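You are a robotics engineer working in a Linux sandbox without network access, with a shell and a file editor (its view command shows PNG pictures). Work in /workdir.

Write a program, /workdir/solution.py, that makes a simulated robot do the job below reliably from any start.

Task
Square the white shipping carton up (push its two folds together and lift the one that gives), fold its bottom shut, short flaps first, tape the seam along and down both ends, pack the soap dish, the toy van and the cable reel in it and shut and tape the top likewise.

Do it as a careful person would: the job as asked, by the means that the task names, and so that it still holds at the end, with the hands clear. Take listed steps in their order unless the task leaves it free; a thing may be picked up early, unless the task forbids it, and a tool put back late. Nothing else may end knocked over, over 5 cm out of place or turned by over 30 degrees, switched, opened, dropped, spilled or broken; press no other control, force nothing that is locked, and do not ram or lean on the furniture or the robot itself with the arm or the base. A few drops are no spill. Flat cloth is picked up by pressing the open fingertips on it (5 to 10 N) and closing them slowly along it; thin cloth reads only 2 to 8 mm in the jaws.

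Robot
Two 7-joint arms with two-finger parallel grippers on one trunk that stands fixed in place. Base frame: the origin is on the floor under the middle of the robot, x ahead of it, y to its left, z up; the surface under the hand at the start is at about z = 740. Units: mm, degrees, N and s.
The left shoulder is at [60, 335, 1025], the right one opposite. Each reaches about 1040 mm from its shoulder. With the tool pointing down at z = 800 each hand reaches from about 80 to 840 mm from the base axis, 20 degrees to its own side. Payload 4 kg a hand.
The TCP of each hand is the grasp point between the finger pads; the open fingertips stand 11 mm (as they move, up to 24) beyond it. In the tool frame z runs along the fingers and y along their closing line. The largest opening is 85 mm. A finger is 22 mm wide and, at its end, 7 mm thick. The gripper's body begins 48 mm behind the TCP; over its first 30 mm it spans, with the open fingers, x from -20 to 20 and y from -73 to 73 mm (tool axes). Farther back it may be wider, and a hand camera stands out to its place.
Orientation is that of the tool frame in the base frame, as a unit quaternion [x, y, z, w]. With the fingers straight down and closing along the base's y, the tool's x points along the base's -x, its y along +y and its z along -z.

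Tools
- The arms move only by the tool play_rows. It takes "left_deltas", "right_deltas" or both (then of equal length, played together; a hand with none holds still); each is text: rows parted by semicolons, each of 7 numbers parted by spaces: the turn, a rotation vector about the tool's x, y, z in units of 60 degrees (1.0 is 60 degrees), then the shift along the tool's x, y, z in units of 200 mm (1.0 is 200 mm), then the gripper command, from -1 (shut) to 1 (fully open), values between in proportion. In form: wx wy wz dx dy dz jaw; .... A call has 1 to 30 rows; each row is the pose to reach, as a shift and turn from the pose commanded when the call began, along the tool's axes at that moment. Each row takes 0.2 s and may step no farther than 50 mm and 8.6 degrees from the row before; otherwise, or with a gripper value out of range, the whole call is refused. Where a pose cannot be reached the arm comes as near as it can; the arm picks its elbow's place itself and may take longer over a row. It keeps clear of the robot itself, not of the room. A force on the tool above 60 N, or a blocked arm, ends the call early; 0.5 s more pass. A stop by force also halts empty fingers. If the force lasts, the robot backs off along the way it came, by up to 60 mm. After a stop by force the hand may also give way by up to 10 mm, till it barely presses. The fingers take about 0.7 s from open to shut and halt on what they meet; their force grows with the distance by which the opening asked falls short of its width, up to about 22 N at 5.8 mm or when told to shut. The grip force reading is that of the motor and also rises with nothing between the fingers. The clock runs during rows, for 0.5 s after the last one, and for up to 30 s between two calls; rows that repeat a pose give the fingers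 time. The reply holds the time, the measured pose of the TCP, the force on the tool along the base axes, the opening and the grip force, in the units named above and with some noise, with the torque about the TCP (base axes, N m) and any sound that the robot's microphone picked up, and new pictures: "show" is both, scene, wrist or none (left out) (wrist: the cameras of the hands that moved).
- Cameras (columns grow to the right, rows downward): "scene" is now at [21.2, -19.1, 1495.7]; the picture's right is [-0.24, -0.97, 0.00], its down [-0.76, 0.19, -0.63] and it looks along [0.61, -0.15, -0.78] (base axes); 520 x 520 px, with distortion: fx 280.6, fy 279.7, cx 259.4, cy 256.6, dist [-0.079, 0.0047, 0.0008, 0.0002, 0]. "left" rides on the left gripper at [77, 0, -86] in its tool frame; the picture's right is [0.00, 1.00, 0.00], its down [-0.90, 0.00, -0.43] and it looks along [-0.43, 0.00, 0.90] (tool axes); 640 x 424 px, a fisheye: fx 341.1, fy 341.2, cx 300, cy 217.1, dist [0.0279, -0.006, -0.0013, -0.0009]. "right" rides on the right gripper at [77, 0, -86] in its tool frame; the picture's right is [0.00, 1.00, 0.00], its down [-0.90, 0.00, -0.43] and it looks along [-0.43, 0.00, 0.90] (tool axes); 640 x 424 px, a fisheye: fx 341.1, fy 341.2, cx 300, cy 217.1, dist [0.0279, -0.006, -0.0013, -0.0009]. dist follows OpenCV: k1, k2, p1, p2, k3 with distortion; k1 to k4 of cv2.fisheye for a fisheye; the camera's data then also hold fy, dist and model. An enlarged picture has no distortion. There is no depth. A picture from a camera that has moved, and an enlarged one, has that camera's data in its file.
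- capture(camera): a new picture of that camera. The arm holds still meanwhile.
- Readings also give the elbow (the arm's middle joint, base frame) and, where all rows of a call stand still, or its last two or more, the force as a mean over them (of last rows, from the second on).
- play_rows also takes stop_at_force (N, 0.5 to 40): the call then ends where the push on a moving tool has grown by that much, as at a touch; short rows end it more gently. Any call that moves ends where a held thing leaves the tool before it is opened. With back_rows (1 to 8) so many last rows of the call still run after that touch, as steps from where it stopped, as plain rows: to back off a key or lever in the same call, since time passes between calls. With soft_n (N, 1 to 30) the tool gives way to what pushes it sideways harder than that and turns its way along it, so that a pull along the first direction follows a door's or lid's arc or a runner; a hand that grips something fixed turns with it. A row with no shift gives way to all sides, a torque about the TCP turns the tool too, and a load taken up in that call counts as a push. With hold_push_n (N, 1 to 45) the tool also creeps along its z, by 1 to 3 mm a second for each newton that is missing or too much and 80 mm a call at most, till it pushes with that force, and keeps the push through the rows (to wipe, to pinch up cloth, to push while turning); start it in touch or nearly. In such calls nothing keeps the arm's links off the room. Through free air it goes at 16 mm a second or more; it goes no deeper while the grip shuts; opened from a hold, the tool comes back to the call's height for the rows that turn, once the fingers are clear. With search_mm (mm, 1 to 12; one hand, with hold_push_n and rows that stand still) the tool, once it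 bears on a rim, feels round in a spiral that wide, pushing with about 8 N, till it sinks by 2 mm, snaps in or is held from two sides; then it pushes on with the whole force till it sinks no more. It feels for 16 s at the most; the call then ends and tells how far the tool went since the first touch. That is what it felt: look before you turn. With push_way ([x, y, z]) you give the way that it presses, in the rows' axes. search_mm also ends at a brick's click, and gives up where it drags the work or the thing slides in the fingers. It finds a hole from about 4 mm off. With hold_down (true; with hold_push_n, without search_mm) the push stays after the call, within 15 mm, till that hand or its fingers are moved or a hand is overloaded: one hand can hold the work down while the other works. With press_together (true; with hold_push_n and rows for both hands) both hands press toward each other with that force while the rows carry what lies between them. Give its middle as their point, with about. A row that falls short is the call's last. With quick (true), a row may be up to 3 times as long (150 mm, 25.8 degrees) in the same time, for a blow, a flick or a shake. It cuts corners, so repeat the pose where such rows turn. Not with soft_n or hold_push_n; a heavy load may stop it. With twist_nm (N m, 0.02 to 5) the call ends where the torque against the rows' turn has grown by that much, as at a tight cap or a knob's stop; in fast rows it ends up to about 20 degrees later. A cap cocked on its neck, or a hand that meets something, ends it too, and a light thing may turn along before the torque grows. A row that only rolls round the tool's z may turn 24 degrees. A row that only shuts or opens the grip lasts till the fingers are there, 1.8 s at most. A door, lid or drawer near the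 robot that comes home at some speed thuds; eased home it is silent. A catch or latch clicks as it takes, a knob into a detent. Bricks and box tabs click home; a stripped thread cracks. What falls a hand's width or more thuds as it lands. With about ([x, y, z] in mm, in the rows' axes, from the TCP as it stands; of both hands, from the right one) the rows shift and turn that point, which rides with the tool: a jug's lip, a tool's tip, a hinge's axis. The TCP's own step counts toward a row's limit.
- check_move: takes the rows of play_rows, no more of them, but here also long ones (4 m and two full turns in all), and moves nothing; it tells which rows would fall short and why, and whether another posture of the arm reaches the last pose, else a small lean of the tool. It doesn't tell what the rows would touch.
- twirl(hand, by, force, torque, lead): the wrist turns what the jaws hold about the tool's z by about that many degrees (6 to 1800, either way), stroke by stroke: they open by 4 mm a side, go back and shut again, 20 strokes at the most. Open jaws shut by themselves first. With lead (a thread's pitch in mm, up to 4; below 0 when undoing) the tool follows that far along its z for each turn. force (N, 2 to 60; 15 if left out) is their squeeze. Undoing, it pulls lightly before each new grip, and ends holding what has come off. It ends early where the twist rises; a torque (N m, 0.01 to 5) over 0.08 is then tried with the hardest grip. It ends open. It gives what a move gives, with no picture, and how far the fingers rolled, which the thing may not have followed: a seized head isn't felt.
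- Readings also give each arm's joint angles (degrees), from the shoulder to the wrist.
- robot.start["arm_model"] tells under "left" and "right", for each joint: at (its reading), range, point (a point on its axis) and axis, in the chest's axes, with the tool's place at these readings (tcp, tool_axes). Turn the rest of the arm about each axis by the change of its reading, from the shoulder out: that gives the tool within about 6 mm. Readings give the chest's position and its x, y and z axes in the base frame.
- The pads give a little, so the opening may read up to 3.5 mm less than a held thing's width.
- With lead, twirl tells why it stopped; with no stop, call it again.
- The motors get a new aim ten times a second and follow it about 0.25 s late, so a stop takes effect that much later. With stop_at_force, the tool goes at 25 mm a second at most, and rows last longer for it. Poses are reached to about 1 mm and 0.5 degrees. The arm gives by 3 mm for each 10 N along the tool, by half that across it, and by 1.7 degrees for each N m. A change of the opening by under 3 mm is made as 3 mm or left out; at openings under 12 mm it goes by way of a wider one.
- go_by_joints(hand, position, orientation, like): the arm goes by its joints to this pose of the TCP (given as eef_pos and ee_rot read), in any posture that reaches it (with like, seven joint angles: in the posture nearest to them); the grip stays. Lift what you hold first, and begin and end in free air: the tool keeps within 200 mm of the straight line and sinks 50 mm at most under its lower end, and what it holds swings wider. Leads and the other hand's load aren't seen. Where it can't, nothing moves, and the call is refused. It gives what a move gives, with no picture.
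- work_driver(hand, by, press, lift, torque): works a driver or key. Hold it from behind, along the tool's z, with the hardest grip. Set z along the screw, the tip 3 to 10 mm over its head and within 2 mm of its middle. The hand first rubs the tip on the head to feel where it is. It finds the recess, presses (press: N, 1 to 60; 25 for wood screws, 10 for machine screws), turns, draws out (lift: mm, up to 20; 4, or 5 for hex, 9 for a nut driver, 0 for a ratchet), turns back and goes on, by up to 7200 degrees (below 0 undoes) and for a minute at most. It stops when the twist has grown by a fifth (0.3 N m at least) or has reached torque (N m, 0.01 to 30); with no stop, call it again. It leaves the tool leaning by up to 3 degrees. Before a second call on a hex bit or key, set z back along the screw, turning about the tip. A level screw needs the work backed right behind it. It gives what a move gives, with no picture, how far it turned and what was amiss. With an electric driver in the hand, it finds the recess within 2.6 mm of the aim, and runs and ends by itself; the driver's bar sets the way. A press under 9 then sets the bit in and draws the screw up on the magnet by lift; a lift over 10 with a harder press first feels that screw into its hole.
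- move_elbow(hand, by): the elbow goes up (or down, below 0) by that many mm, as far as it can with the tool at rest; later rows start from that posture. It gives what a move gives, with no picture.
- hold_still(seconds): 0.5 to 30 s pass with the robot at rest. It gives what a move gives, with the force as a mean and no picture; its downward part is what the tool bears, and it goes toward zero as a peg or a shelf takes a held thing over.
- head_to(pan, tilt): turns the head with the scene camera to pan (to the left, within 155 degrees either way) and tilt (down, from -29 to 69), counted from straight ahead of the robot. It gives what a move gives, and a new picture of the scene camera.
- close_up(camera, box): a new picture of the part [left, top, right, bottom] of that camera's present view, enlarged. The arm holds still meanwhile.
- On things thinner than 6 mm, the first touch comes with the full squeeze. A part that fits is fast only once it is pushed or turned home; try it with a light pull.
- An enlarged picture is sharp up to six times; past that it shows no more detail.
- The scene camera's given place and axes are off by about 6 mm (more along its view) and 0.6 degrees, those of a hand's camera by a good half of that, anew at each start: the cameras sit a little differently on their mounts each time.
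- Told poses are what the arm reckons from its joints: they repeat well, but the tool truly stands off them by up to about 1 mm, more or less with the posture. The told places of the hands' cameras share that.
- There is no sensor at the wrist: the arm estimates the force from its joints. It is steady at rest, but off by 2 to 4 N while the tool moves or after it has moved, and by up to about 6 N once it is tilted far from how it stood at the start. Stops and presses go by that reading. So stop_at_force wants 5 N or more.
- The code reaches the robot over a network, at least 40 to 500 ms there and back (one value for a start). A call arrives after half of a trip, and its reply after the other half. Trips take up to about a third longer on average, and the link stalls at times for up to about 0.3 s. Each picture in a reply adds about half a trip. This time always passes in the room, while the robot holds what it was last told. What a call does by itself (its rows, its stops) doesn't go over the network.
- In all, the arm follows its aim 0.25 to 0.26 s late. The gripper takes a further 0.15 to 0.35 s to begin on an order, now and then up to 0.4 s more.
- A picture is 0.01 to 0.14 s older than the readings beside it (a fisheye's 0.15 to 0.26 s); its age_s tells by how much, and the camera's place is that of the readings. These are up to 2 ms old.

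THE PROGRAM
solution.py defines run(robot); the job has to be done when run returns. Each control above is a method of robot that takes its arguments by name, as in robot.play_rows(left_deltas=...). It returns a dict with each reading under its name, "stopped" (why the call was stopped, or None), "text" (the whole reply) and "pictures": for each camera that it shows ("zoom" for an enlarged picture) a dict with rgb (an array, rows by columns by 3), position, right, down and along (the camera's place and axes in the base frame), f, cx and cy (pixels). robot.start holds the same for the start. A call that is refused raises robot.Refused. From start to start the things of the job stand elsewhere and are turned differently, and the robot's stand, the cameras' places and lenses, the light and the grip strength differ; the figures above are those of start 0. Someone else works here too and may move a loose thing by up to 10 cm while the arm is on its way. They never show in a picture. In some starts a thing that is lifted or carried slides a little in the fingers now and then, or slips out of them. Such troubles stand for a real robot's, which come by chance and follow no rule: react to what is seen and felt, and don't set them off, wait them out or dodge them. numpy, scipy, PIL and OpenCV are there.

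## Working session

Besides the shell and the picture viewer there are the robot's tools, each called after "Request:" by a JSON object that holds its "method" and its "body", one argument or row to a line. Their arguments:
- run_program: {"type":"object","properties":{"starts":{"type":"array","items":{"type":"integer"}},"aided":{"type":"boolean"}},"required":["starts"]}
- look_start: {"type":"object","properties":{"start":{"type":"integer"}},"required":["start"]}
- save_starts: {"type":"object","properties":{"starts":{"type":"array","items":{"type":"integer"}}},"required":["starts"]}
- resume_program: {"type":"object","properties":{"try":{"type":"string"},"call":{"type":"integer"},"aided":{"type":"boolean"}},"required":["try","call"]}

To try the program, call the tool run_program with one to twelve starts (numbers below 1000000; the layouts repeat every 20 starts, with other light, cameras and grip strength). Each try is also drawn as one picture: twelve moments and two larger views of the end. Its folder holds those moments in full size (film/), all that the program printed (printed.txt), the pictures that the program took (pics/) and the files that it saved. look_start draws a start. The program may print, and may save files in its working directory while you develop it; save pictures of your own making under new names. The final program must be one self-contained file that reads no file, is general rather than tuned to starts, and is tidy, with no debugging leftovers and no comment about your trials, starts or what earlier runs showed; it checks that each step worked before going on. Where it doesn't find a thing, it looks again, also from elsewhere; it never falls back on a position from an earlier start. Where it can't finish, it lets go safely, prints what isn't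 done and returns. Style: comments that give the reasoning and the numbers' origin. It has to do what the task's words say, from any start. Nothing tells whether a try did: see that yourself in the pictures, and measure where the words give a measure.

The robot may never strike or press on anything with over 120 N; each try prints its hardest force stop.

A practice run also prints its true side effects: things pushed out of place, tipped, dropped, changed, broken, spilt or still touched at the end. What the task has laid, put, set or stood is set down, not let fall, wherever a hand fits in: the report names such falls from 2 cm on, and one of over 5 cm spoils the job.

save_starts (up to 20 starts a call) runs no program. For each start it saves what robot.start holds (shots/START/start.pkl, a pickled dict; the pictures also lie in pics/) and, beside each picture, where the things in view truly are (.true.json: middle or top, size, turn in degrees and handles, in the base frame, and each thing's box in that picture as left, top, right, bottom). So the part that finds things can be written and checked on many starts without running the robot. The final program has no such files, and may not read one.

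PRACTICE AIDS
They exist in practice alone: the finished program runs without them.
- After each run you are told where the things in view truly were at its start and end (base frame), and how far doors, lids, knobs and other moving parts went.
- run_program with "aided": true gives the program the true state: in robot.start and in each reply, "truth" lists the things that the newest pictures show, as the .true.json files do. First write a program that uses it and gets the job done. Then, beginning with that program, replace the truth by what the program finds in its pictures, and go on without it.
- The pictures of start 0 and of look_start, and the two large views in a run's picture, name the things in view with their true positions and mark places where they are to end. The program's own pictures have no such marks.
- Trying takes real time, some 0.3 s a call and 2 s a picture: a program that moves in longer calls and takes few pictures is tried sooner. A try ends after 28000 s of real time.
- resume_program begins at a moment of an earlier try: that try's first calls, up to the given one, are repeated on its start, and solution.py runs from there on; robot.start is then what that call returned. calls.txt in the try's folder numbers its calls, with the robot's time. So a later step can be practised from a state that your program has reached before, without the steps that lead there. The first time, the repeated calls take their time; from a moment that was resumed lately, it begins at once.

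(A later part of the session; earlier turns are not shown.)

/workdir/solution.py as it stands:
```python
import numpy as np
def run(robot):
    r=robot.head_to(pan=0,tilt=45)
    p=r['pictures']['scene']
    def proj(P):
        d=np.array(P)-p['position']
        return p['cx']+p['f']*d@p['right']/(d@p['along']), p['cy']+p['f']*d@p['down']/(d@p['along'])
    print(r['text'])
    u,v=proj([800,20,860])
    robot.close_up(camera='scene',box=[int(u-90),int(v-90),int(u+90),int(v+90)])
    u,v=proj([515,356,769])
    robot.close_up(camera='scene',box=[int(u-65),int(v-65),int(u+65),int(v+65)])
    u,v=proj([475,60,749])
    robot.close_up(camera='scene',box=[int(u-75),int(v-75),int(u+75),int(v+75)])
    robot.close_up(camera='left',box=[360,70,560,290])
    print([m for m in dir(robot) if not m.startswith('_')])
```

View /workdir/runs/002_start4/pics/002_zoom.png

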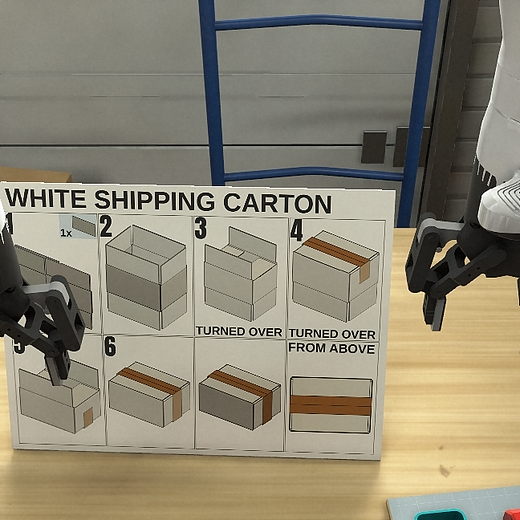

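View /workdir/runs/002_start4/pics/003_zoom.png

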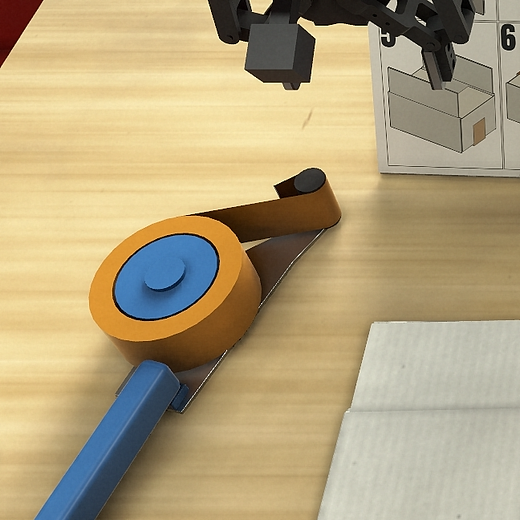

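View /workdir/runs/002_start4/film.png

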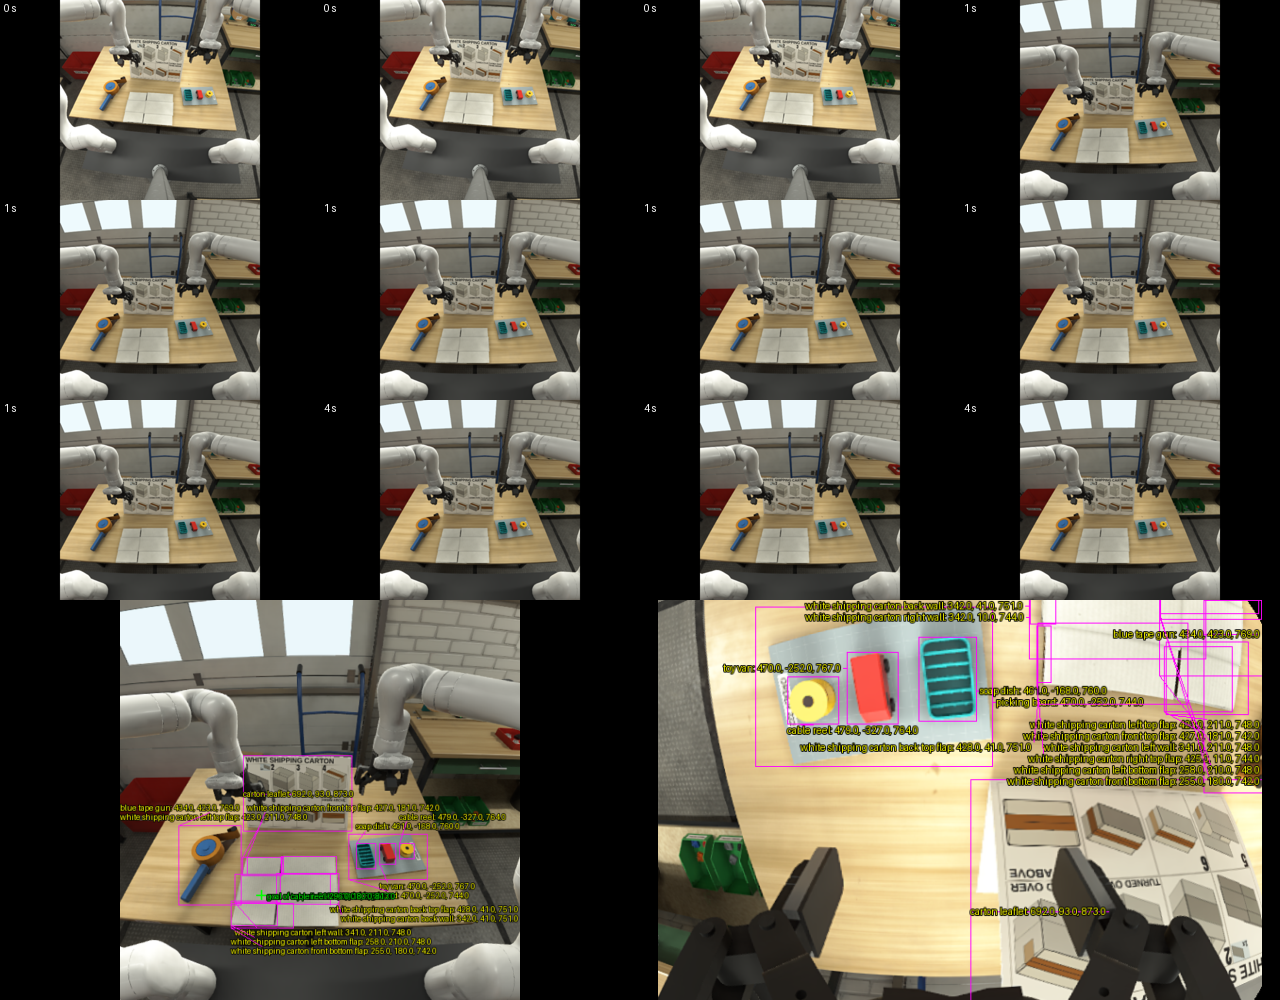

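```bash
mkdir -p /workdir/dev && cd /workdir/dev && cat > lib0.py <<'E'
import numpy as np, cv2, time, pickle
from scipy.spatial.transform import Rotation as Rot
np.set_printoptions(precision=1, suppress=True, linewidth=160)
X,Y,Z=np.eye(3)
def V(*a): return np.array(a,float)
def unit(v): v=np.asarray(v,float); return v/np.linalg.norm(v)
def rot(axis,deg): return Rot.from_rotvec(unit(axis)*np.radians(deg)).as_matrix()
def frame(z,y=None,x=None):
    z=unit(z)
    if y is not None:
        y=unit(np.asarray(y,float)-z*np.dot(y,z)); x=np.cross(y,z)
    else:
        x=unit(np.asarray(x,float)-z*np.dot(x,z)); y=np.cross(z,x)
    return np.column_stack([x,y,z])
DOWN=frame(-Z,y=Y)
def rvec(R): return np.degrees(Rot.from_matrix(R).as_rotvec())
HANDS=('left','right')
CAM_P=V(77,0,-86); CAM_A=unit([-0.431,0,0.9024])
class Bot:
    def __init__(s,robot):
        s.r=robot; s.last=robot.start; s.cmd={}; s.jaw={}; s.truth={}
        s.take(robot.start)
        for h in HANDS:
            s.cmd[h]=s.pose(h); w=s.width(h)
            s.jaw[h]=0. if s.last[h+'_finger_force']>8 else min(w,85.)
    def take(s,r):
        if 'left_eef_pos' in r or 'right_eef_pos' in r: s.last={**s.last,**r}
        t=r.get('truth')
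        if t:
            for th in (t['things'] if isinstance(t,dict) else t): s.truth[th['name'].replace('white shipping carton ','')]=th
        return r
    def pose(s,h): return np.array(s.last[h+'_eef_pos'],float),Rot.from_quat(s.last[h+'_ee_rot']).as_matrix()
    def force(s,h): return np.array(s.last[h+'_force'],float)
    def moment(s,h): return np.array(s.last[h+'_moment'],float)
    def width(s,h): return s.last[h+'_grip_width']
    def joints(s,h): return np.array(s.last[h+'_joint angles'])
    def sync(s,h): s.cmd[h]=s.pose(h)
    def rows(s,h,poses):
        p0,R0=s.cmd[h]
        return ';'.join(' '.join('%.5f'%v for v in [*(rvec(R0.T@R)/60),*(R0.T@(p-p0)/200),np.clip(j/42.5-1,-1,1)]) for p,R,j in poses)
    def play(s,paths,show='none',**kw):
        """paths: hand -> list of (p,R,jaw), a row each"""
        n=max(len(v) for v in paths.values())
        paths={h:list(v)+[v[-1]]*(n-len(v)) for h,v in paths.items()}
        for i in range(0,n,30):
            a={h+'_deltas':s.rows(h,v[i:i+30]) for h,v in paths.items()}
            r=s.take(s.r.play_rows(**a,show=show if i+30>=n else 'none',**kw))
            for h,v in paths.items():
                p,R,j=v[min(i+30,n)-1]; s.cmd[h]=(p,R); s.jaw[h]=j
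            if r['stopped'] or 'hold_push_n' in kw or 'soft_n' in kw:
                for h in paths: s.sync(h)
                if r['stopped']:
                    print('   STOP:',r['stopped']); break
        return r
    def path(s,way,step=40,turn=8):
        """way: list of dict hand->(p,R,jaw) (None keeps)"""
        hs=[h for h in HANDS if any(h in w for w in way)]
        cur={h:(*s.cmd[h],s.jaw[h]) for h in hs}; out={h:[] for h in hs}
        for w in way:
            nxt={}
            for h in hs:
                t=tuple(w.get(h,()))+(None,)*3
                nxt[h]=tuple(cur[h][k] if t[k] is None else t[k] for k in range(3))
            st=w.get('step',step); tn=w.get('turn',turn)
            n=max([w.get('n',1)]+[int(np.ceil(max(np.linalg.norm(nxt[h][0]-cur[h][0])/st,np.linalg.norm(rvec(cur[h][1].T@nxt[h][1]))/tn)-1e-6)) for h in hs])
            for h in hs:
                p0,R0,j0=cur[h]; p1,R1,j1=nxt[h]; w_=np.radians(rvec(R0.T@R1))
                for k in range(1,n+1):
                    out[h].append((p0+(np.asarray(p1,float)-p0)*k/n,R0@Rot.from_rotvec(w_*k/n).as_matrix(),j1))
            cur=nxt
        return out
    def go(s,*way,step=40,turn=8,**kw): return s.play(s.path(way,step,turn),**kw)
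    def move(s,h,p=None,R=None,jaw=None,n=1,**kw): return s.go({h:(p,R,jaw),'n':n},**kw)
    def grip(s,h,jaw,n=4): return s.move(h,jaw=jaw,n=n)
    def byjoints(s,h,p,R,like=None):
        a=dict(hand=h,position=[float(v) for v in p],orientation=[float(v) for v in Rot.from_matrix(R).as_quat()])
        if like is not None: a['like']=[float(v) for v in like]
        r=s.take(s.r.go_by_joints(**a)); s.sync(h); return r
    def shot(s,c): return s.take(s.r.capture(camera=c))['pictures'][c]
    def zoom(s,c,box): return s.take(s.r.close_up(camera=c,box=[int(v) for v in box]))['pictures']['zoom']
    def still(s,t=0.5): return s.take(s.r.hold_still(seconds=t))
    def say(s,tag=''):
        o=tag+' t=%.0f'%s.last['time']
        for h in HANDS:
            p,R=s.pose(h); o+=' | %s p%s e%s F%s w%.1f'%(h[0].upper(),p,p-s.cmd[h][0],s.force(h),s.width(h))
        print(o)
def campose(eye,target,upish):
    """tool pose so that hand camera at eye looks at target; upish ~ tool x"""
    a=unit(np.asarray(target,float)-eye); F=frame(a,x=upish); R=F@frame(CAM_A,y=Y).T
    return eye-R@CAM_P,R
def project(c,P):
    d=np.asarray(P,float)-c['position']; x=d@c['right']; y=d@c['down']; z=d@c['along']
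    k=c.get('dist'); m=c.get('model')
    if m=='fisheye':
        r=np.hypot(x,y); t=np.arctan2(r,z); td=t*(1+k[0]*t**2+k[1]*t**4+k[2]*t**6+k[3]*t**8); sc=td/np.maximum(r,1e-9); a,b=x*sc,y*sc
    elif k is not None:
        a,b=x/z,y/z; r2=a*a+b*b; g=1+k[0]*r2+k[1]*r2*r2+k[4]*r2**3
        a,b=a*g+2*k[2]*a*b+k[3]*(r2+2*a*a),b*g+k[2]*(r2+2*b*b)+2*k[3]*a*b
    else: a,b=x/z,y/z
    return np.stack([c['cx']+c['f']*a,c['cy']+c.get('fy',c['f'])*b],-1)
def ray(c,uv):
    uv=np.asarray(uv,float); a=(uv[...,0]-c['cx'])/c['f']; b=(uv[...,1]-c['cy'])/c.get('fy',c['f']); k=c.get('dist'); m=c.get('model')
    if m=='fisheye':
        td=np.hypot(a,b); t=td.copy()
        for _ in range(8): t=td/(1+k[0]*t**2+k[1]*t**4+k[2]*t**6+k[3]*t**8)
        sc=np.sin(t)/np.maximum(td,1e-9); x,y,z=a*sc,b*sc,np.cos(t)
    else:
        x,y=a,b
        if k is not None:
            for _ in range(12):
                r2=x*x+y*y; g=1+k[0]*r2+k[1]*r2*r2+k[4]*r2**3
                x,y=(a-2*k[2]*x*y-k[3]*(r2+2*x*x))/g,(b-k[2]*(r2+2*y*y)-2*k[3]*x*y)/g
        z=np.ones_like(x)
    d=x[...,None]*c['right']+y[...,None]*c['down']+z[...,None]*c['along']
    return d/np.linalg.norm(d,axis=-1,keepdims=True)
def onplane(c,uv,p0,n=Z):
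    d=ray(c,uv); return c['position']+d*(((np.asarray(p0,float)-c['position'])@n)/(d@n))[...,None]
E
cat > mk.sh <<'E'
#!/bin/bash
# usage: mk.sh part1 part2 ... -> solution.py
cd /workdir/dev; cat "$@" > ../solution.py; python3 -m py_compile ../solution.py
E
chmod +x mk.sh
cat > e1.py <<'E'
def run(robot):
    b=Bot(robot)
    print(robot.start['truth'] if not b.truth else list(b.truth))
    g=b.truth['blue tape gun']; c=V(*g['centre']); Rg=rot(Z,g['yaw'])
    print(g)
    gx,gy=Rg[:,0],Rg[:,1]
    def look(eye,tgt,up):
        p,R=campose(eye,tgt,up); r=b.move('left',p,R,show='wrist'); b.say(); print(b.joints('left')); return r
    look(c+Z*300,c,-gx)
    nose=c+gx*115-gy*20
    look(nose+Z*190,nose,-gx)
    b.zoom('left',[200,110,420,330])
    b.move('left',b.cmd['left'][0]+Z*60)
    look(nose+Z*170-gy*150,nose,-gy)
    b.zoom('left',[210,130,390,310])
    b.move('left',b.cmd['left'][0]+Z*60)
    look(nose+Z*170+gy*150,nose,gy)
    b.zoom('left',[210,130,390,310])
    b.move('left',b.cmd['left'][0]+Z*60)
    look(nose+Z*190+gx*120,nose,gy)
    b.zoom('left',[210,130,390,310])
E
./mk.sh lib0.py e1.py
```

```text
(no output)
```

Request:
{"method": "run_program", "body": {
  "starts": [0],
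  "aided": true
}}

```text
start 0: the program ran to its end; ended at 20 s after 12 calls; force stops 0; side effects: none; picture: runs/003_start0/film.png
truly, at the start (base frame, mm): soap dish middle [538.0, -370.0, 760.0], turned -170.0 degrees; white shipping carton inside top [429.0, 131.0, 813.0], turned -89.0 degrees; toy van middle [523.0, -286.0, 767.0], turned -170.0 degrees; cable reel middle [510.0, -212.0, 764.0], turned -170.0 degrees; white shipping carton left wall middle [473.0, 162.0, 748.0], turned to 2.0 degrees (shut 90.0, open 0.0); white shipping carton left bottom flap middle [390.0, 160.0, 748.0], turned to 0.0 degrees (shut 90.0, open 0.0); white shipping carton front bottom flap middle [387.0, 130.0, 742.0], turned to 0.0 degrees (shut 90.0, open 0.0); white shipping carton left top flap middle [555.0, 164.0, 748.0], turned to 0.0 degrees (shut 90.0, open 0.0); white shipping carton front top flap middle [560.0, 134.0, 742.0], turned to 0.0 degrees (shut 90.0, open 0.0); white shipping carton back wall middle [476.0, -8.0, 751.0], turned to 178.0 degrees (shut 90.0, open 0.0); white shipping carton back bottom flap middle [390.0, -10.0, 751.0], turned to 0.0 degrees (shut 90.0, open 0.0); white shipping carton back top flap middle [563.0, -6.0, 751.0], turned to 0.0 degrees (shut 90.0, open 0.0); blue tape gun middle [515.0, 356.0, 769.0], turned 11.0 degrees; picking board middle [523.0, -286.0, 744.0], turned -170.0 degrees
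truly, at the end (base frame, mm): white shipping carton middle [474.0, 132.0, 742.0], turned -89.0 degrees; soap dish middle [538.0, -370.0, 760.0], turned -170.0 degrees; white shipping carton inside top [429.0, 131.0, 813.0], turned -89.0 degrees; toy van middle [523.0, -286.0, 767.0], turned -170.0 degrees; cable reel middle [510.0, -212.0, 764.0], turned -170.0 degrees; blue tape gun middle [515.0, 356.0, 769.0], turned 11.0 degrees; white shipping carton left top flap middle [555.0, 164.0, 748.0], turned to 0.0 degrees (shut 90.0, open 0.0); white shipping carton front top flap middle [560.0, 134.0, 742.0], turned to 0.0 degrees (shut 90.0, open 0.0); white shipping carton left wall middle [473.0, 162.0, 748.0], turned to 2.0 degrees (shut 90.0, open 0.0); white shipping carton left bottom flap middle [390.0, 160.0, 748.0], turned to 0.0 degrees (shut 90.0, open 0.0); white shipping carton front bottom flap middle [387.0, 130.0, 742.0], turned to 0.0 degrees (shut 90.0, open 0.0); white shipping carton back top flap middle [563.0, -6.0, 751.0], turned to 0.0 degrees (shut 90.0, open 0.0); picking board middle [523.0, -286.0, 744.0], turned -170.0 degrees; white shipping carton back wall middle [476.0, -8.0, 751.0], turned to 178.0 degrees (shut 90.0, open 0.0); carton leaflet middle [852.0, -26.0, 873.0], turned -88.0 degrees; white shipping carton back bottom flap middle [390.0, -10.0, 751.0], turned to 0.0 degrees (shut 90.0, open 0.0)
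truly, parts that move: white shipping carton left wall turns from 90 (shut) to 0 (open) degrees: 2 at the start, 2 to 2 on the way, 2 at the end; white shipping carton left bottom flap turns from 90 (shut) to 0 (open) degrees: 0 at the start, 0 to 0 on the way, 0 at the end; white shipping carton front bottom flap turns from 90 (shut) to 0 (open) degrees: 0 at the start, 0 to 0 on the way, 0 at the end; white shipping carton left top flap turns from 90 (shut) to 0 (open) degrees: 0 at the start, 0 to 0 on the way, 0 at the end; white shipping carton front top flap turns from 90 (shut) to 0 (open) degrees: 0 at the start, 0 to 0 on the way, 0 at the end; white shipping carton back wall turns from 90 (shut) to 0 (open) degrees: 178 at the start, 178 to 178 on the way, 178 at the end; white shipping carton back bottom flap turns from 90 (shut) to 0 (open) degrees: 0 at the start, 0 to 0 on the way, 0 at the end; white shipping carton back top flap turns from 90 (shut) to 0 (open) degrees: 0 at the start, 0 to 0 on the way, 0 at the end
['soap dish', 'inside', 'toy van', 'cable reel', 'left wall', 'left bottom flap', 'front bottom flap', 'left top flap', 'front top flap', 'back wall', 'back bottom flap', 'back top flap', 'blue tape gun', 'picking board']
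{'name': 'blue tape gun', 'centre': [515.0, 356.0, 769.0], 'size': [307.0, 125.0, 58.0], 'yaw': 11.0, 'tilt': 0, 'foot_top_z': [740.0, 798.0], 'handles': [[427.0, 322.0, 769.0]]}
 t=2 | L p[547.3 362.4 958.2] e[ 0.5  0.2 -0. ] F[-0.2 -2.6  0.6] w85.0 | R p[ 398.1 -229.6 1135.1] e[-0.1 -0.1  0. ] F[-1.1  0.4 -0.1] w85.0
[-14.4  50.4 -22.5  53.3  10.7 103.9 165. ]
 t=4 | L p[650.1 363.8 860.1] e[-13.4  -0.7  11.9] F[-0.2 -2.3  0.6] w85.0 | R p[ 398.2 -229.6 1135.1] e[ 0.  -0.1  0. ] F[-0.9  0.2  0.4] w85.0
[ -5.1  76.7  -3.7  10.1   0.3 118.4 172.5]
 t=9 | L p[627.  306.7 839.7] e[-14.7  -0.2 -37.7] F[-0.6 -1.2 -0.4] w85.0 | R p[ 398.2 -229.5 1135.1] e[0. 0. 0.] F[-1.9  1.9  0.2] w85.0
[21.8 50.5 22.9 72.1 -2.4 63.9 73.7]
 t=16 | L p[607.4 409.5 840.4] e[-14.3  -0.2 -37. ] F[ 0.3 -1.3  1.1] w85.0 | R p[ 398.2 -229.6 1135. ] e[ 0.  -0.1 -0.1] F[-2.1  0.5  0.7] w85.0
[  8.   52.2  48.   81.8 -54.4  73.7 -49. ]
 t=19 | L p[660.6 358.7 848.4] e[-37.   20.6 -16.9] F[-0.7 -2.4 -0.9] w85.0 | R p[ 398.2 -229.5 1135.1] e[0. 0. 0.] F[-1.3 -1.1  1. ] w85.0
[  5.5  77.3  42.   12.5 -29.1 116.3 -89.7]
```

```bash
cd /workdir; cat > dev/mont.py <<'E'
import sys,glob
from PIL import Image, ImageDraw
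# usage: mont.py run cols scale pattern...
run=sorted(glob.glob(f'/workdir/runs/{sys.argv[1]}*'))[-1]; cols=int(sys.argv[2]); sc=float(sys.argv[3])
fs=[]
for p in sys.argv[4:]:
    fs+=sorted(glob.glob(f'{run}/{p}' if '/' in p or p.endswith('.png') else f'{run}/pics/{p}*.png'))
ims=[Image.open(f).convert('RGB') for f in fs]
ims=[i.resize((int(i.width*sc),int(i.height*sc)),Image.LANCZOS) for i in ims]
w=max(i.width for i in ims); h=max(i.height for i in ims)
W=Image.new('RGB',(w*cols,h*((len(ims)+cols-1)//cols)))
for k,(i,f) in enumerate(zip(ims,fs)):
    W.paste(i,((k%cols)*w,(k//cols)*h)); ImageDraw.Draw(W).text(((k%cols)*w+3,(k//cols)*h+3),f.split('/')[-1][:-4],fill=(255,0,255))
W.save('/tmp/m.png'); print(len(fs),W.size)
E
ls runs/003_start0/pics/*.png; python3 dev/mont.py 003 2 1 001 '*zoom'
```

```text
runs/003_start0/pics/000_left.png
runs/003_start0/pics/000_right.png
runs/003_start0/pics/000_scene.png
runs/003_start0/pics/001_left.png
runs/003_start0/pics/002_left.png
runs/003_start0/pics/003_zoom.png
runs/003_start0/pics/006_left.png
runs/003_start0/pics/007_zoom.png
runs/003_start0/pics/009_left.png
runs/003_start0/pics/011_zoom.png
runs/003_start0/pics/013_left.png
runs/003_start0/pics/014_zoom.png
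5 (1280, 1920)
```

View /tmp/m.png

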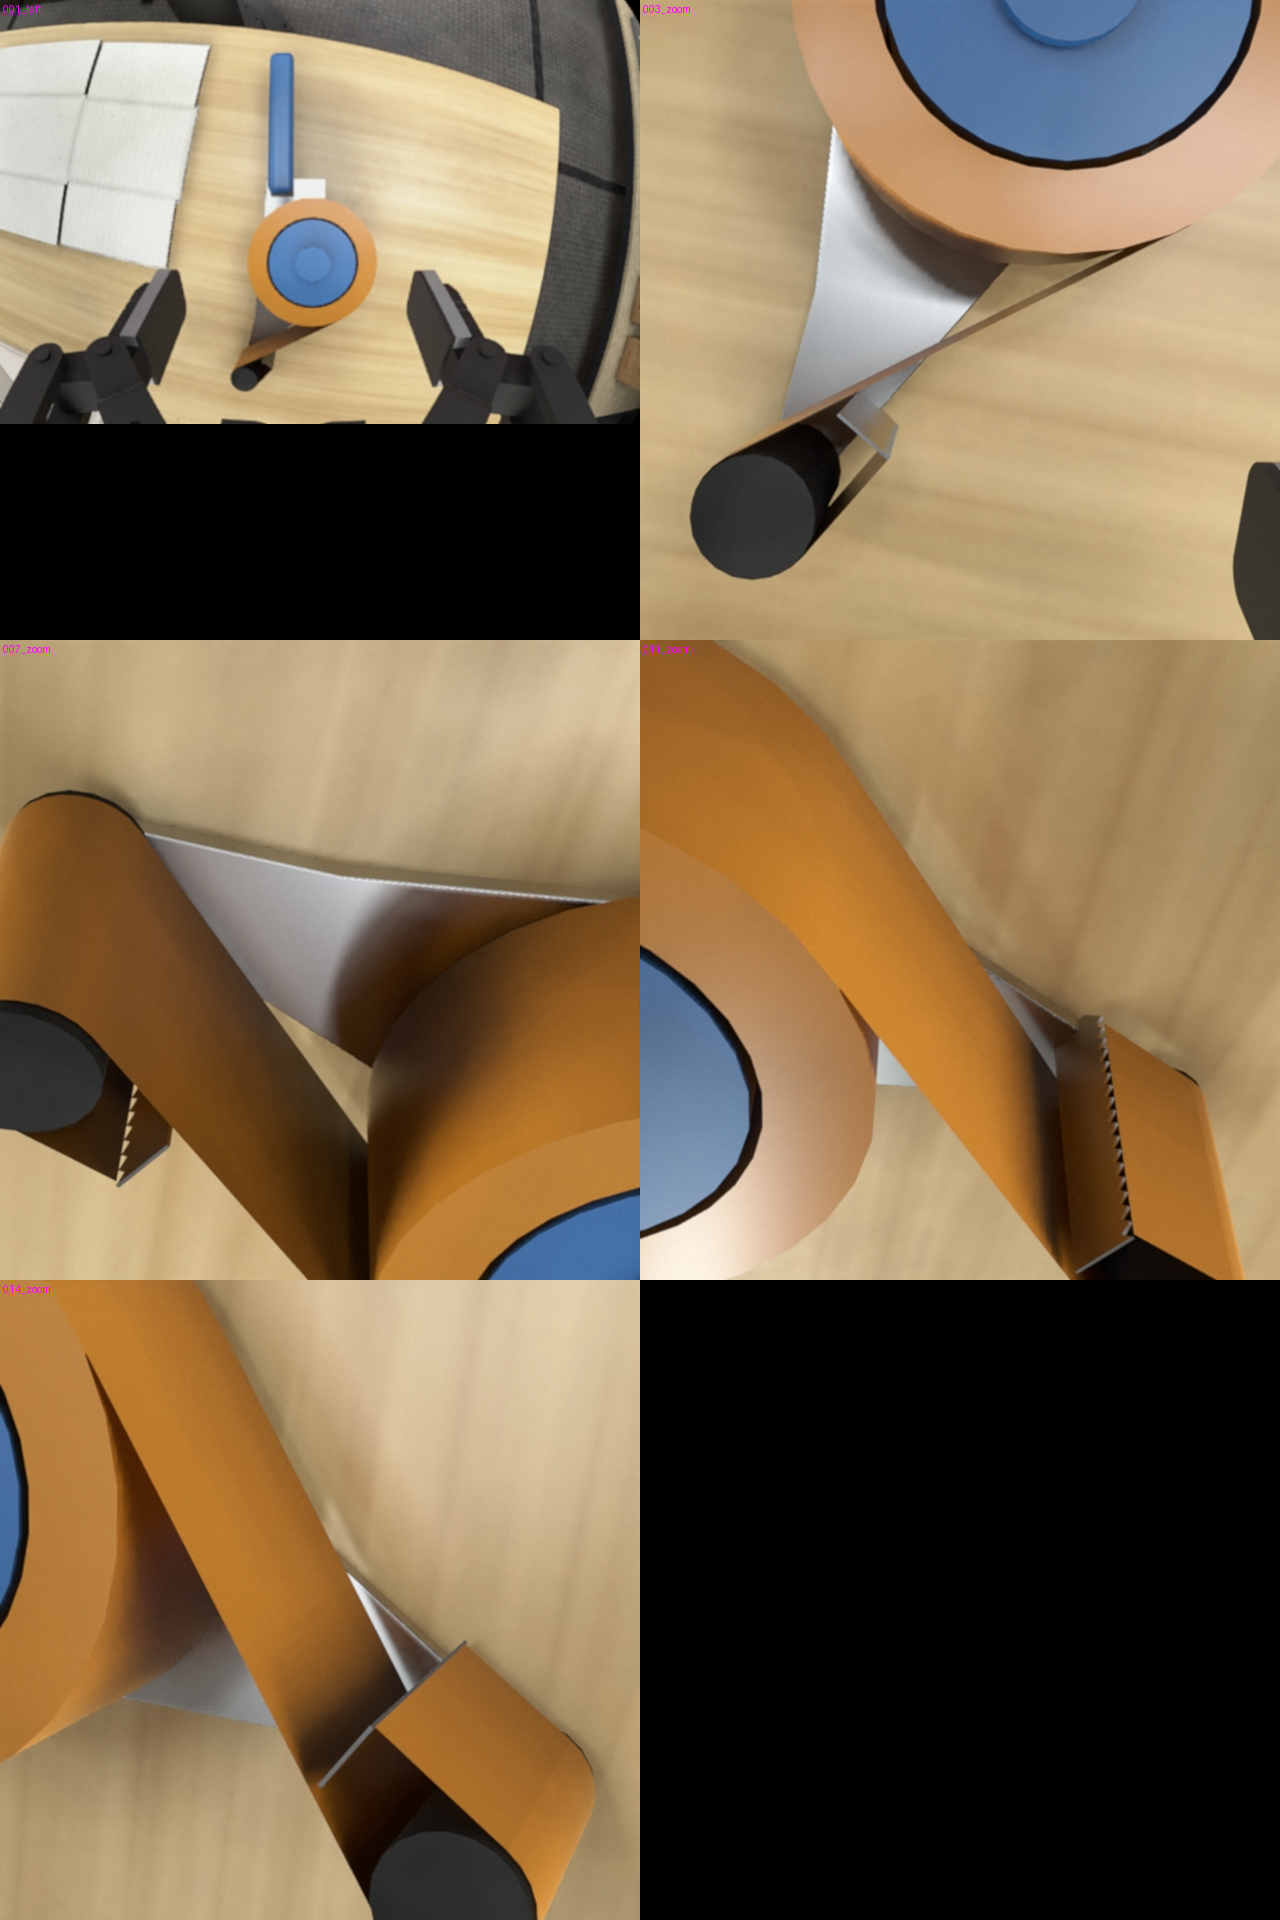

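```bash
cd /workdir/dev; cat > util.py <<'E'
from lib0 import *
import json,glob
from PIL import Image
def load(run,name):
    run=sorted(glob.glob(f'/workdir/runs/{run}*'))[-1] if not run.startswith('/') else run
    f=sorted(glob.glob(f'{run}/pics/{name}*.png'))[0]
    c=json.load(open(f[:-4]+'.json')); c={k:(np.array(v,float) if isinstance(v,list) else v) for k,v in c.items()}
    c['rgb']=np.array(Image.open(f).convert('RGB')); return c
def rectify(c,o,ax,ay,xr,yr,res,grid=10):
    xs=np.arange(xr[0],xr[1],res); ys=np.arange(yr[1],yr[0],-res)
    P=o+xs[None,:,None]*ax+ys[:,None,None]*ay
    uv=project(c,P).astype(np.float32); im=cv2.remap(c['rgb'],uv[...,0],uv[...,1],cv2.INTER_CUBIC)
    if grid:
        ov=im.copy()
        for x in range(int(np.ceil(xr[0]/grid)*grid),xr[1],grid):
            u=int(round((x-xr[0])/res)); cv2.line(ov,(u,0),(u,im.shape[0]),(0,255,0),1)
        for y in range(int(np.ceil(yr[0]/grid)*grid),yr[1],grid):
            v=int(round((yr[1]-y)/res)); cv2.line(ov,(0,v),(im.shape[1],v),(0,255,0),1)
        im=cv2.addWeighted(im,.8,ov,.2,0)
        for x in range(int(np.ceil(xr[0]/grid/2)*grid*2),xr[1],grid*2): cv2.putText(im,str(x),(int((x-xr[0])/res),12),0,.35,(255,0,0),1)
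        for y in range(int(np.ceil(yr[0]/grid/2)*grid*2),yr[1],grid*2): cv2.putText(im,str(y),(0,int((yr[1]-y)/res)),0,.35,(255,0,0),1)
    return im
def save(im,f='/tmp/m.png'): Image.fromarray(im).save(f)
E
cat > /tmp/a.py <<'E'
import sys; sys.path.insert(0,'/workdir/dev')
from util import *
c=load('003','001'); z=load('003','003'); R=rot(Z,11); o=V(515,356,0)
a=rectify(c,o+Z*795,R[:,0],R[:,1],(-170,170),(-75,75),0.3)
b=rectify(c,o+Z*782,R[:,0],R[:,1],(-170,170),(-75,75),0.3)
d=rectify(z,o+Z*795,R[:,0],R[:,1],(70,170),(-75,0),0.18)
e=rectify(z,o+Z*742,R[:,0],R[:,1],(70,170),(-75,0),0.18)
de=np.hstack([d,e]); W=a.shape[1]; de=np.pad(de,((0,0),(0,W-de.shape[1]),(0,0)))
save(np.vstack([a,b,de]))
E
python3 /tmp/a.py
```

```text
(no output)
```

View /tmp/m.png

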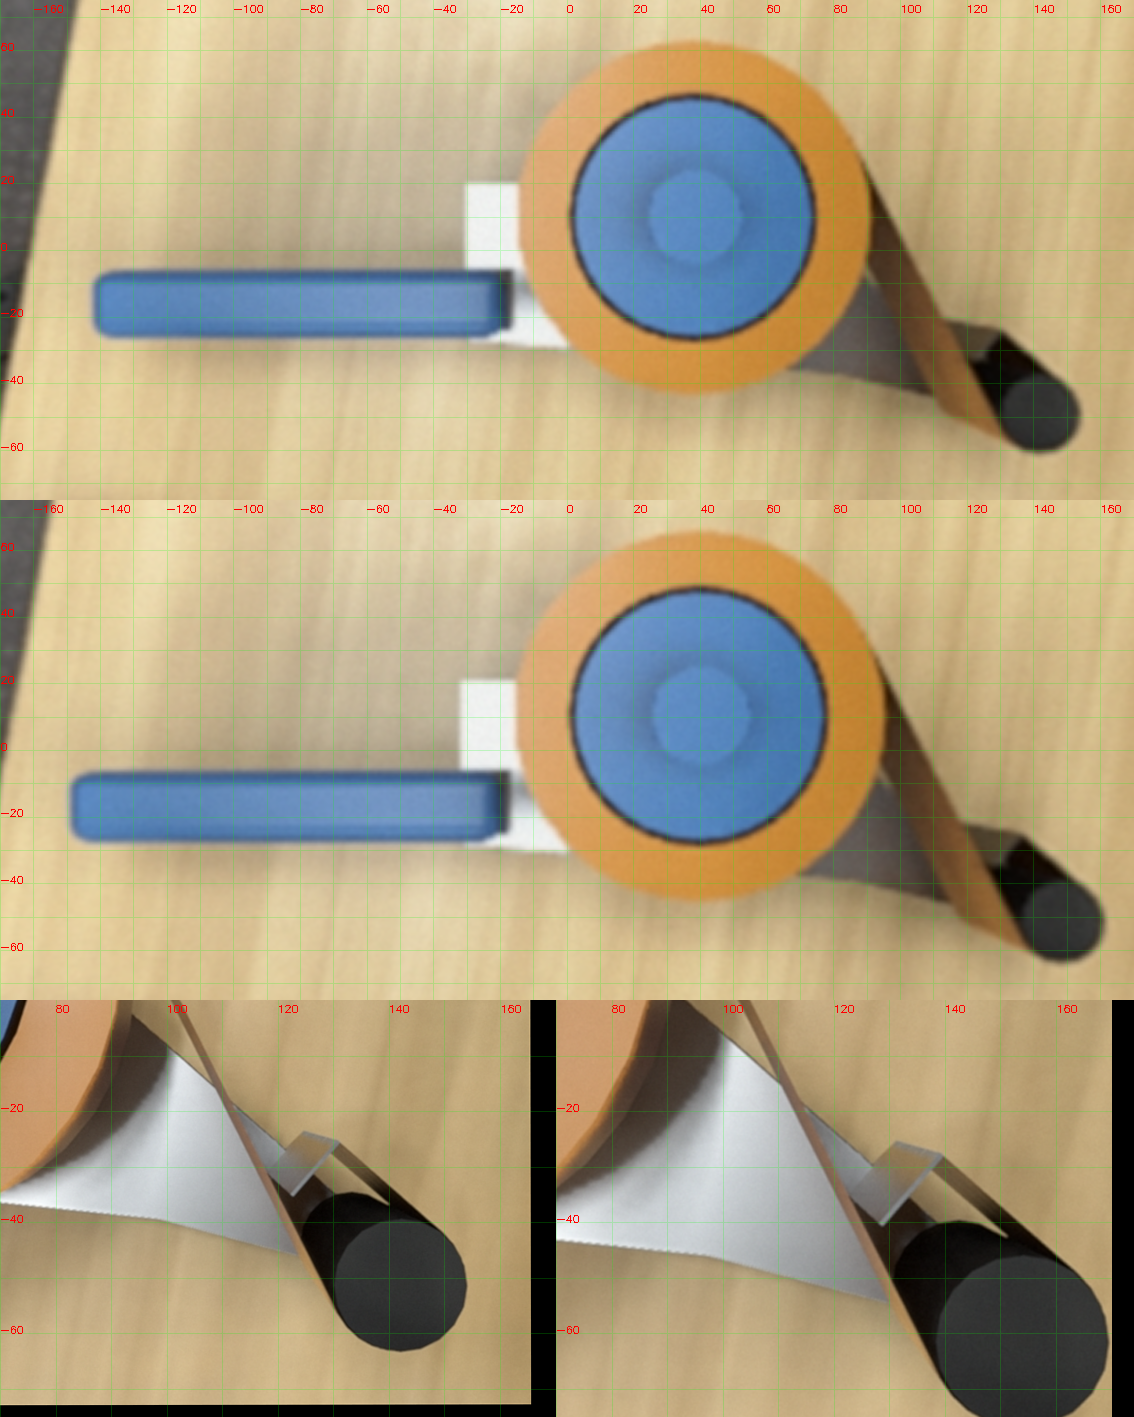

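```bash
cd /workdir/dev
cat >> lib0.py <<'E'
class Arm:
    def __init__(s,start,h):
        m=start['arm_model'][h]; s.q0=np.array(m['at']); s.lim=np.array(m['range']); o=np.array(start['chest position']); A=np.array(start['chest axes']).T
        s.pt=np.array(m['point'])@A.T+o; s.ax=np.array([unit(a) for a in m['axis']])@A.T; s.p=A@np.array(m['tcp'])+o; s.R=A@Rot.from_matrix(np.array(m['tool_axes']).T).as_matrix()
    def fk(s,q):
        R=np.eye(3); t=np.zeros(3); pts=[]; axs=[]
        Rs=Rot.from_rotvec(s.ax*np.radians(q-s.q0)[:,None]).as_matrix()
        for i in range(7):
            pts.append(R@s.pt[i]+t); axs.append(R@s.ax[i])
            t=t+R@(s.pt[i]-Rs[i]@s.pt[i]); R=R@Rs[i]
        return R@s.p+t,R@s.R,np.array(pts),np.array(axs)
    def ik(s,p,R,q,margin=3,it=60):
        q=np.array(q,float); lo=s.lim[:,0]+margin; hi=s.lim[:,1]-margin
        for _ in range(it):
            pp,RR,pts,axs=s.fk(q); e=np.r_[(p-pp)/300,np.radians(rvec(R@RR.T))]
            if np.linalg.norm(e)<1e-3: break
            J=np.vstack([np.cross(axs,pp-pts).T/300,axs.T])
            for k in range(2):
                dq=np.degrees(J.T@np.linalg.solve(J@J.T+1e-3*np.eye(6),e))
                bad=((q>=hi-1e-6)&(dq>0))|((q<=lo+1e-6)&(dq<0))
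                if not bad.any(): break
                J=J*~bad
            q=np.clip(q+dq*min(1,15/max(np.abs(dq).max(),1e-9)),lo,hi)
        return q,np.linalg.norm(e)*300
def report(b,tag='',cam='scene',keys=None):
    b.truth={}
    if cam: b.shot(cam)
    o=tag+': '
    for k,t in b.truth.items():
        if 'now' in t: o+='%s=%.0f '%(''.join(w[:2] for w in k.split()),t['now'])
    for k in ('white shipping carton','inside'):
        if k in b.truth: t=b.truth[k]; o+=' %s %s yaw %s tilt %s'%(k[:6],t.get('centre',t.get('top')),t.get('yaw'),t.get('tilt'))
    print(o)
E
cat > e2.py <<'E'
def run(robot):
    b=Bot(robot)
    t=b.truth['inside']; Rc=rot(Z,t['yaw']+90); a,u=Rc[:,0],Rc[:,1]
    o=V(*t['top'])+a*45; o[2]=740
    def P(aa,uu,z): return o+a*aa+u*uu+Z*z
    # left: closed, tilted about closing line
    zl=rot(a,-30)@(-Z); print('zl',zl)
    RL=frame(zl,x=u)
    zr=rot(a,30)@(-Z); RR=frame(zr,y=u)
    # right: open; lower finger tip inner corner
    def tcpR(tip): return tip-RR@V(0,-42.5,11)
    def tcpL(tip): return tip-RL@V(0,0,22)
    b.go({'left':(tcpL(P(0,125,120)),RL,0),'right':(tcpR(P(0,-255,120)),RR,85)},show='both'); b.say(); print(b.joints('left'),b.joints('right'))
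    b.move('left',tcpL(P(0,125,25))); b.move('left',tcpL(P(0,125,-5)),stop_at_force=5,step=4); b.say('L down')
    b.move('right',tcpR(P(0,-255,25))); b.move('right',tcpR(P(0,-255,-5)),stop_at_force=5,step=4); b.say('R down')
    for h in HANDS:
        p,R=b.pose(h); b.move(h,p+Z*1.5,show='wrist')
    b.say()
    report(b,'down')
E
./mk.sh lib0.py e2.py
```

```text
(no output)
```

Request:
{"method": "run_program", "body": {
  "starts": [0],
  "aided": true
}}

```text
start 0: the program ran to its end; ended at 13 s after 8 calls; force stops 0; side effects: none; picture: runs/004_start0/film.png
truly, at the start (base frame, mm): soap dish middle [538.0, -370.0, 760.0], turned -170.0 degrees; white shipping carton inside top [429.0, 131.0, 813.0], turned -89.0 degrees; toy van middle [523.0, -286.0, 767.0], turned -170.0 degrees; cable reel middle [510.0, -212.0, 764.0], turned -170.0 degrees; white shipping carton left wall middle [473.0, 162.0, 748.0], turned to 2.0 degrees (shut 90.0, open 0.0); white shipping carton left bottom flap middle [390.0, 160.0, 748.0], turned to 0.0 degrees (shut 90.0, open 0.0); white shipping carton front bottom flap middle [387.0, 130.0, 742.0], turned to 0.0 degrees (shut 90.0, open 0.0); white shipping carton left top flap middle [555.0, 164.0, 748.0], turned to 0.0 degrees (shut 90.0, open 0.0); white shipping carton front top flap middle [560.0, 134.0, 742.0], turned to 0.0 degrees (shut 90.0, open 0.0); white shipping carton back wall middle [476.0, -8.0, 751.0], turned to 178.0 degrees (shut 90.0, open 0.0); white shipping carton back bottom flap middle [390.0, -10.0, 751.0], turned to 0.0 degrees (shut 90.0, open 0.0); white shipping carton back top flap middle [563.0, -6.0, 751.0], turned to 0.0 degrees (shut 90.0, open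 0.0); blue tape gun middle [515.0, 356.0, 769.0], turned 11.0 degrees; picking board middle [523.0, -286.0, 744.0], turned -170.0 degrees
truly, at the end (base frame, mm): white shipping carton middle [474.0, 132.0, 742.0], turned -89.0 degrees; soap dish middle [538.0, -370.0, 760.0], turned -170.0 degrees; white shipping carton inside top [429.0, 131.0, 813.0], turned -89.0 degrees; toy van middle [523.0, -286.0, 767.0], turned -170.0 degrees; cable reel middle [510.0, -212.0, 764.0], turned -170.0 degrees; white shipping carton right wall middle [477.0, -38.0, 744.0], turned to 2.0 degrees (shut 90.0, open 0.0); white shipping carton right bottom flap middle [395.0, -40.0, 744.0], turned to -0.0 degrees (shut 90.0, open 0.0); white shipping carton back wall middle [476.0, -8.0, 751.0], turned to 178.0 degrees (shut 90.0, open 0.0); white shipping carton right top flap middle [559.0, -36.0, 744.0], turned to -0.0 degrees (shut 90.0, open 0.0); white shipping carton back bottom flap middle [390.0, -10.0, 751.0], turned to 0.0 degrees (shut 90.0, open 0.0); white shipping carton back top flap middle [563.0, -6.0, 751.0], turned to 0.0 degrees (shut 90.0, open 0.0); picking board middle [523.0, -286.0, 744.0], turned -170.0 degrees; white shipping carton left wall middle [473.0, 162.0, 748.0], turned to 2.0 degrees (shut 90.0, open 0.0); white shipping carton left bottom flap middle [390.0, 160.0, 748.0], turned to 0.0 degrees (shut 90.0, open 0.0); white shipping carton left top flap middle [555.0, 164.0, 748.0], turned to 0.0 degrees (shut 90.0, open 0.0); white shipping carton front bottom flap middle [387.0, 130.0, 742.0], turned to 0.0 degrees (shut 90.0, open 0.0)
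truly, parts that move: white shipping carton left wall turns from 90 (shut) to 0 (open) degrees: 2 at the start, 2 to 2 on the way, 2 at the end; white shipping carton left bottom flap turns from 90 (shut) to 0 (open) degrees: 0 at the start, 0 to 0 on the way, 0 at the end; white shipping carton front bottom flap turns from 90 (shut) to 0 (open) degrees: 0 at the start, 0 to 0 on the way, 0 at the end; white shipping carton left top flap turns from 90 (shut) to 0 (open) degrees: 0 at the start, 0 to 0 on the way, 0 at the end; white shipping carton front top flap turns from 90 (shut) to 0 (open) degrees: 0 at the start, 0 to 0 on the way, 0 at the end; white shipping carton back wall turns from 90 (shut) to 0 (open) degrees: 178 at the start, 178 to 178 on the way, 178 at the end; white shipping carton back bottom flap turns from 90 (shut) to 0 (open) degrees: 0 at the start, 0 to 0 on the way, 0 at the end; white shipping carton back top flap turns from 90 (shut) to 0 (open) degrees: 0 at the start, 0 to 0 on the way, 0 at the end
zl [ 0.  -0.5 -0.9]
 t=4 | L p[465.4 247.4 915.7] e[ -6.2 -20.4  36.6] F[ 0.1 -1.9  0.2] w0.0 | R p[ 471.5 -103.   910.9] e[ -6.4 -11.1  20.1] F[-1.   0.2 -0.5] w85.0
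[ -31.5  102.4 -142.5  110.7   80.9  117.4  175.4] [-30.8  50.7 -73.7 104.1  33.8  46.2 131.4]
L down t=7 | L p[458.6 247.  877.5] e[-13.  -20.8 123.4] F[-0.2 -2.7  0.7] w0.0 | R p[ 471.8 -103.4  910.9] e[ -6.1 -11.5  20.1] F[-0.5  0.2 -0.5] w85.0
R down t=10 | L p[458.7 247.  877.7] e[-12.9 -20.8 123.6] F[ 0.1 -2.5  0.3] w0.0 | R p[ 471.3 -109.5  786.4] e[ -6.6 -17.6  20.6] F[-0.3  0.1 -2. ] w85.0
 t=13 | L p[ 461.3  216.  1000.7] e[  2.6 -31.  121.5] F[-0.2 -1.9  1.1] w0.0 | R p[ 464.6 -125.4  809.7] e[ -6.7 -16.1  21.8] F[0.8 0.7 0.6] w85.0
down: riwa=2 ribofl=-0 bawa=178 ritofl=-0 babofl=0 batofl=0 lewa=2 lebofl=0 letofl=0 frbofl=0  white  [474.0, 132.0, 742.0] yaw -89.0 tilt 0 inside [429.0, 131.0, 813.0] yaw -89.0 tilt None
```

```bash
cd /workdir/dev; python3 - <<'E'
s=open('lib0.py').read()
s=s.replace("""            if r['stopped'] or 'hold_push_n' in kw or 'soft_n' in kw:
                for h in paths: s.sync(h)
                if r['stopped']:
                    print('   STOP:',r['stopped']); break
""","""            extra=[l for l in r['text'].split('\\n') if not l.startswith(('time','left_','right_','chest','head'))]
            if extra: print('   TEXT:',' / '.join(extra)[:400])
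            short=any('short' in l for l in extra)
            if r['stopped'] or short or 'hold_push_n' in kw or 'soft_n' in kw:
                for h in paths: s.sync(h)
                if r['stopped'] or short: break
""")
open('lib0.py','w').write(s)
E
cat > e2.py <<'E'
def run(robot):
    b=Bot(robot)
    t=b.truth['inside']; Rc=rot(Z,t['yaw']+90); a,u=Rc[:,0],Rc[:,1]
    o=V(*t['top'])+a*45; o[2]=740
    def P(aa,uu,z): return o+a*aa+u*uu+Z*z
    RL=frame(-Z,y=u)
    zr=rot(a,30)@(-Z); RR=frame(zr,y=u)
    def tcpR(tip): return tip-RR@V(0,-42.5,11)
    def tcpL(tip): return tip-RL@V(0,0,22)
    b.go({'left':(tcpL(P(0,115,120)),RL,0),'right':(tcpR(P(0,-250,120)),RR,85)}); b.say(); print(b.joints('left'),b.joints('right'))
    b.move('left',tcpL(P(0,115,25))); b.move('left',tcpL(P(0,115,-8)),stop_at_force=5,step=4); b.say('L down')
    b.move('right',tcpR(P(0,-250,25))); b.move('right',tcpR(P(0,-250,-8)),stop_at_force=5,step=4); b.say('R down')
    for h in HANDS:
        p,R=b.pose(h); b.move(h,p+Z*1.5)
    b.say()
    b.move('left',b.cmd['left'][0]-u*6)
    p=b.cmd['right'][0]
    for d in (10,14,18):
        b.move('right',p+u*d,step=3); b.say('push %d'%d)
    report(b,'pushed')
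    p=b.cmd['right'][0]
    for th in (10,20,40,60,80):
        b.move('right',p+u*140*(1-np.cos(np.radians(th)))+Z*140*np.sin(np.radians(th)),step=8); b.say('arc %d'%th); report(b,'arc')
E
./mk.sh lib0.py e2.py
```

```text
(no output)
```

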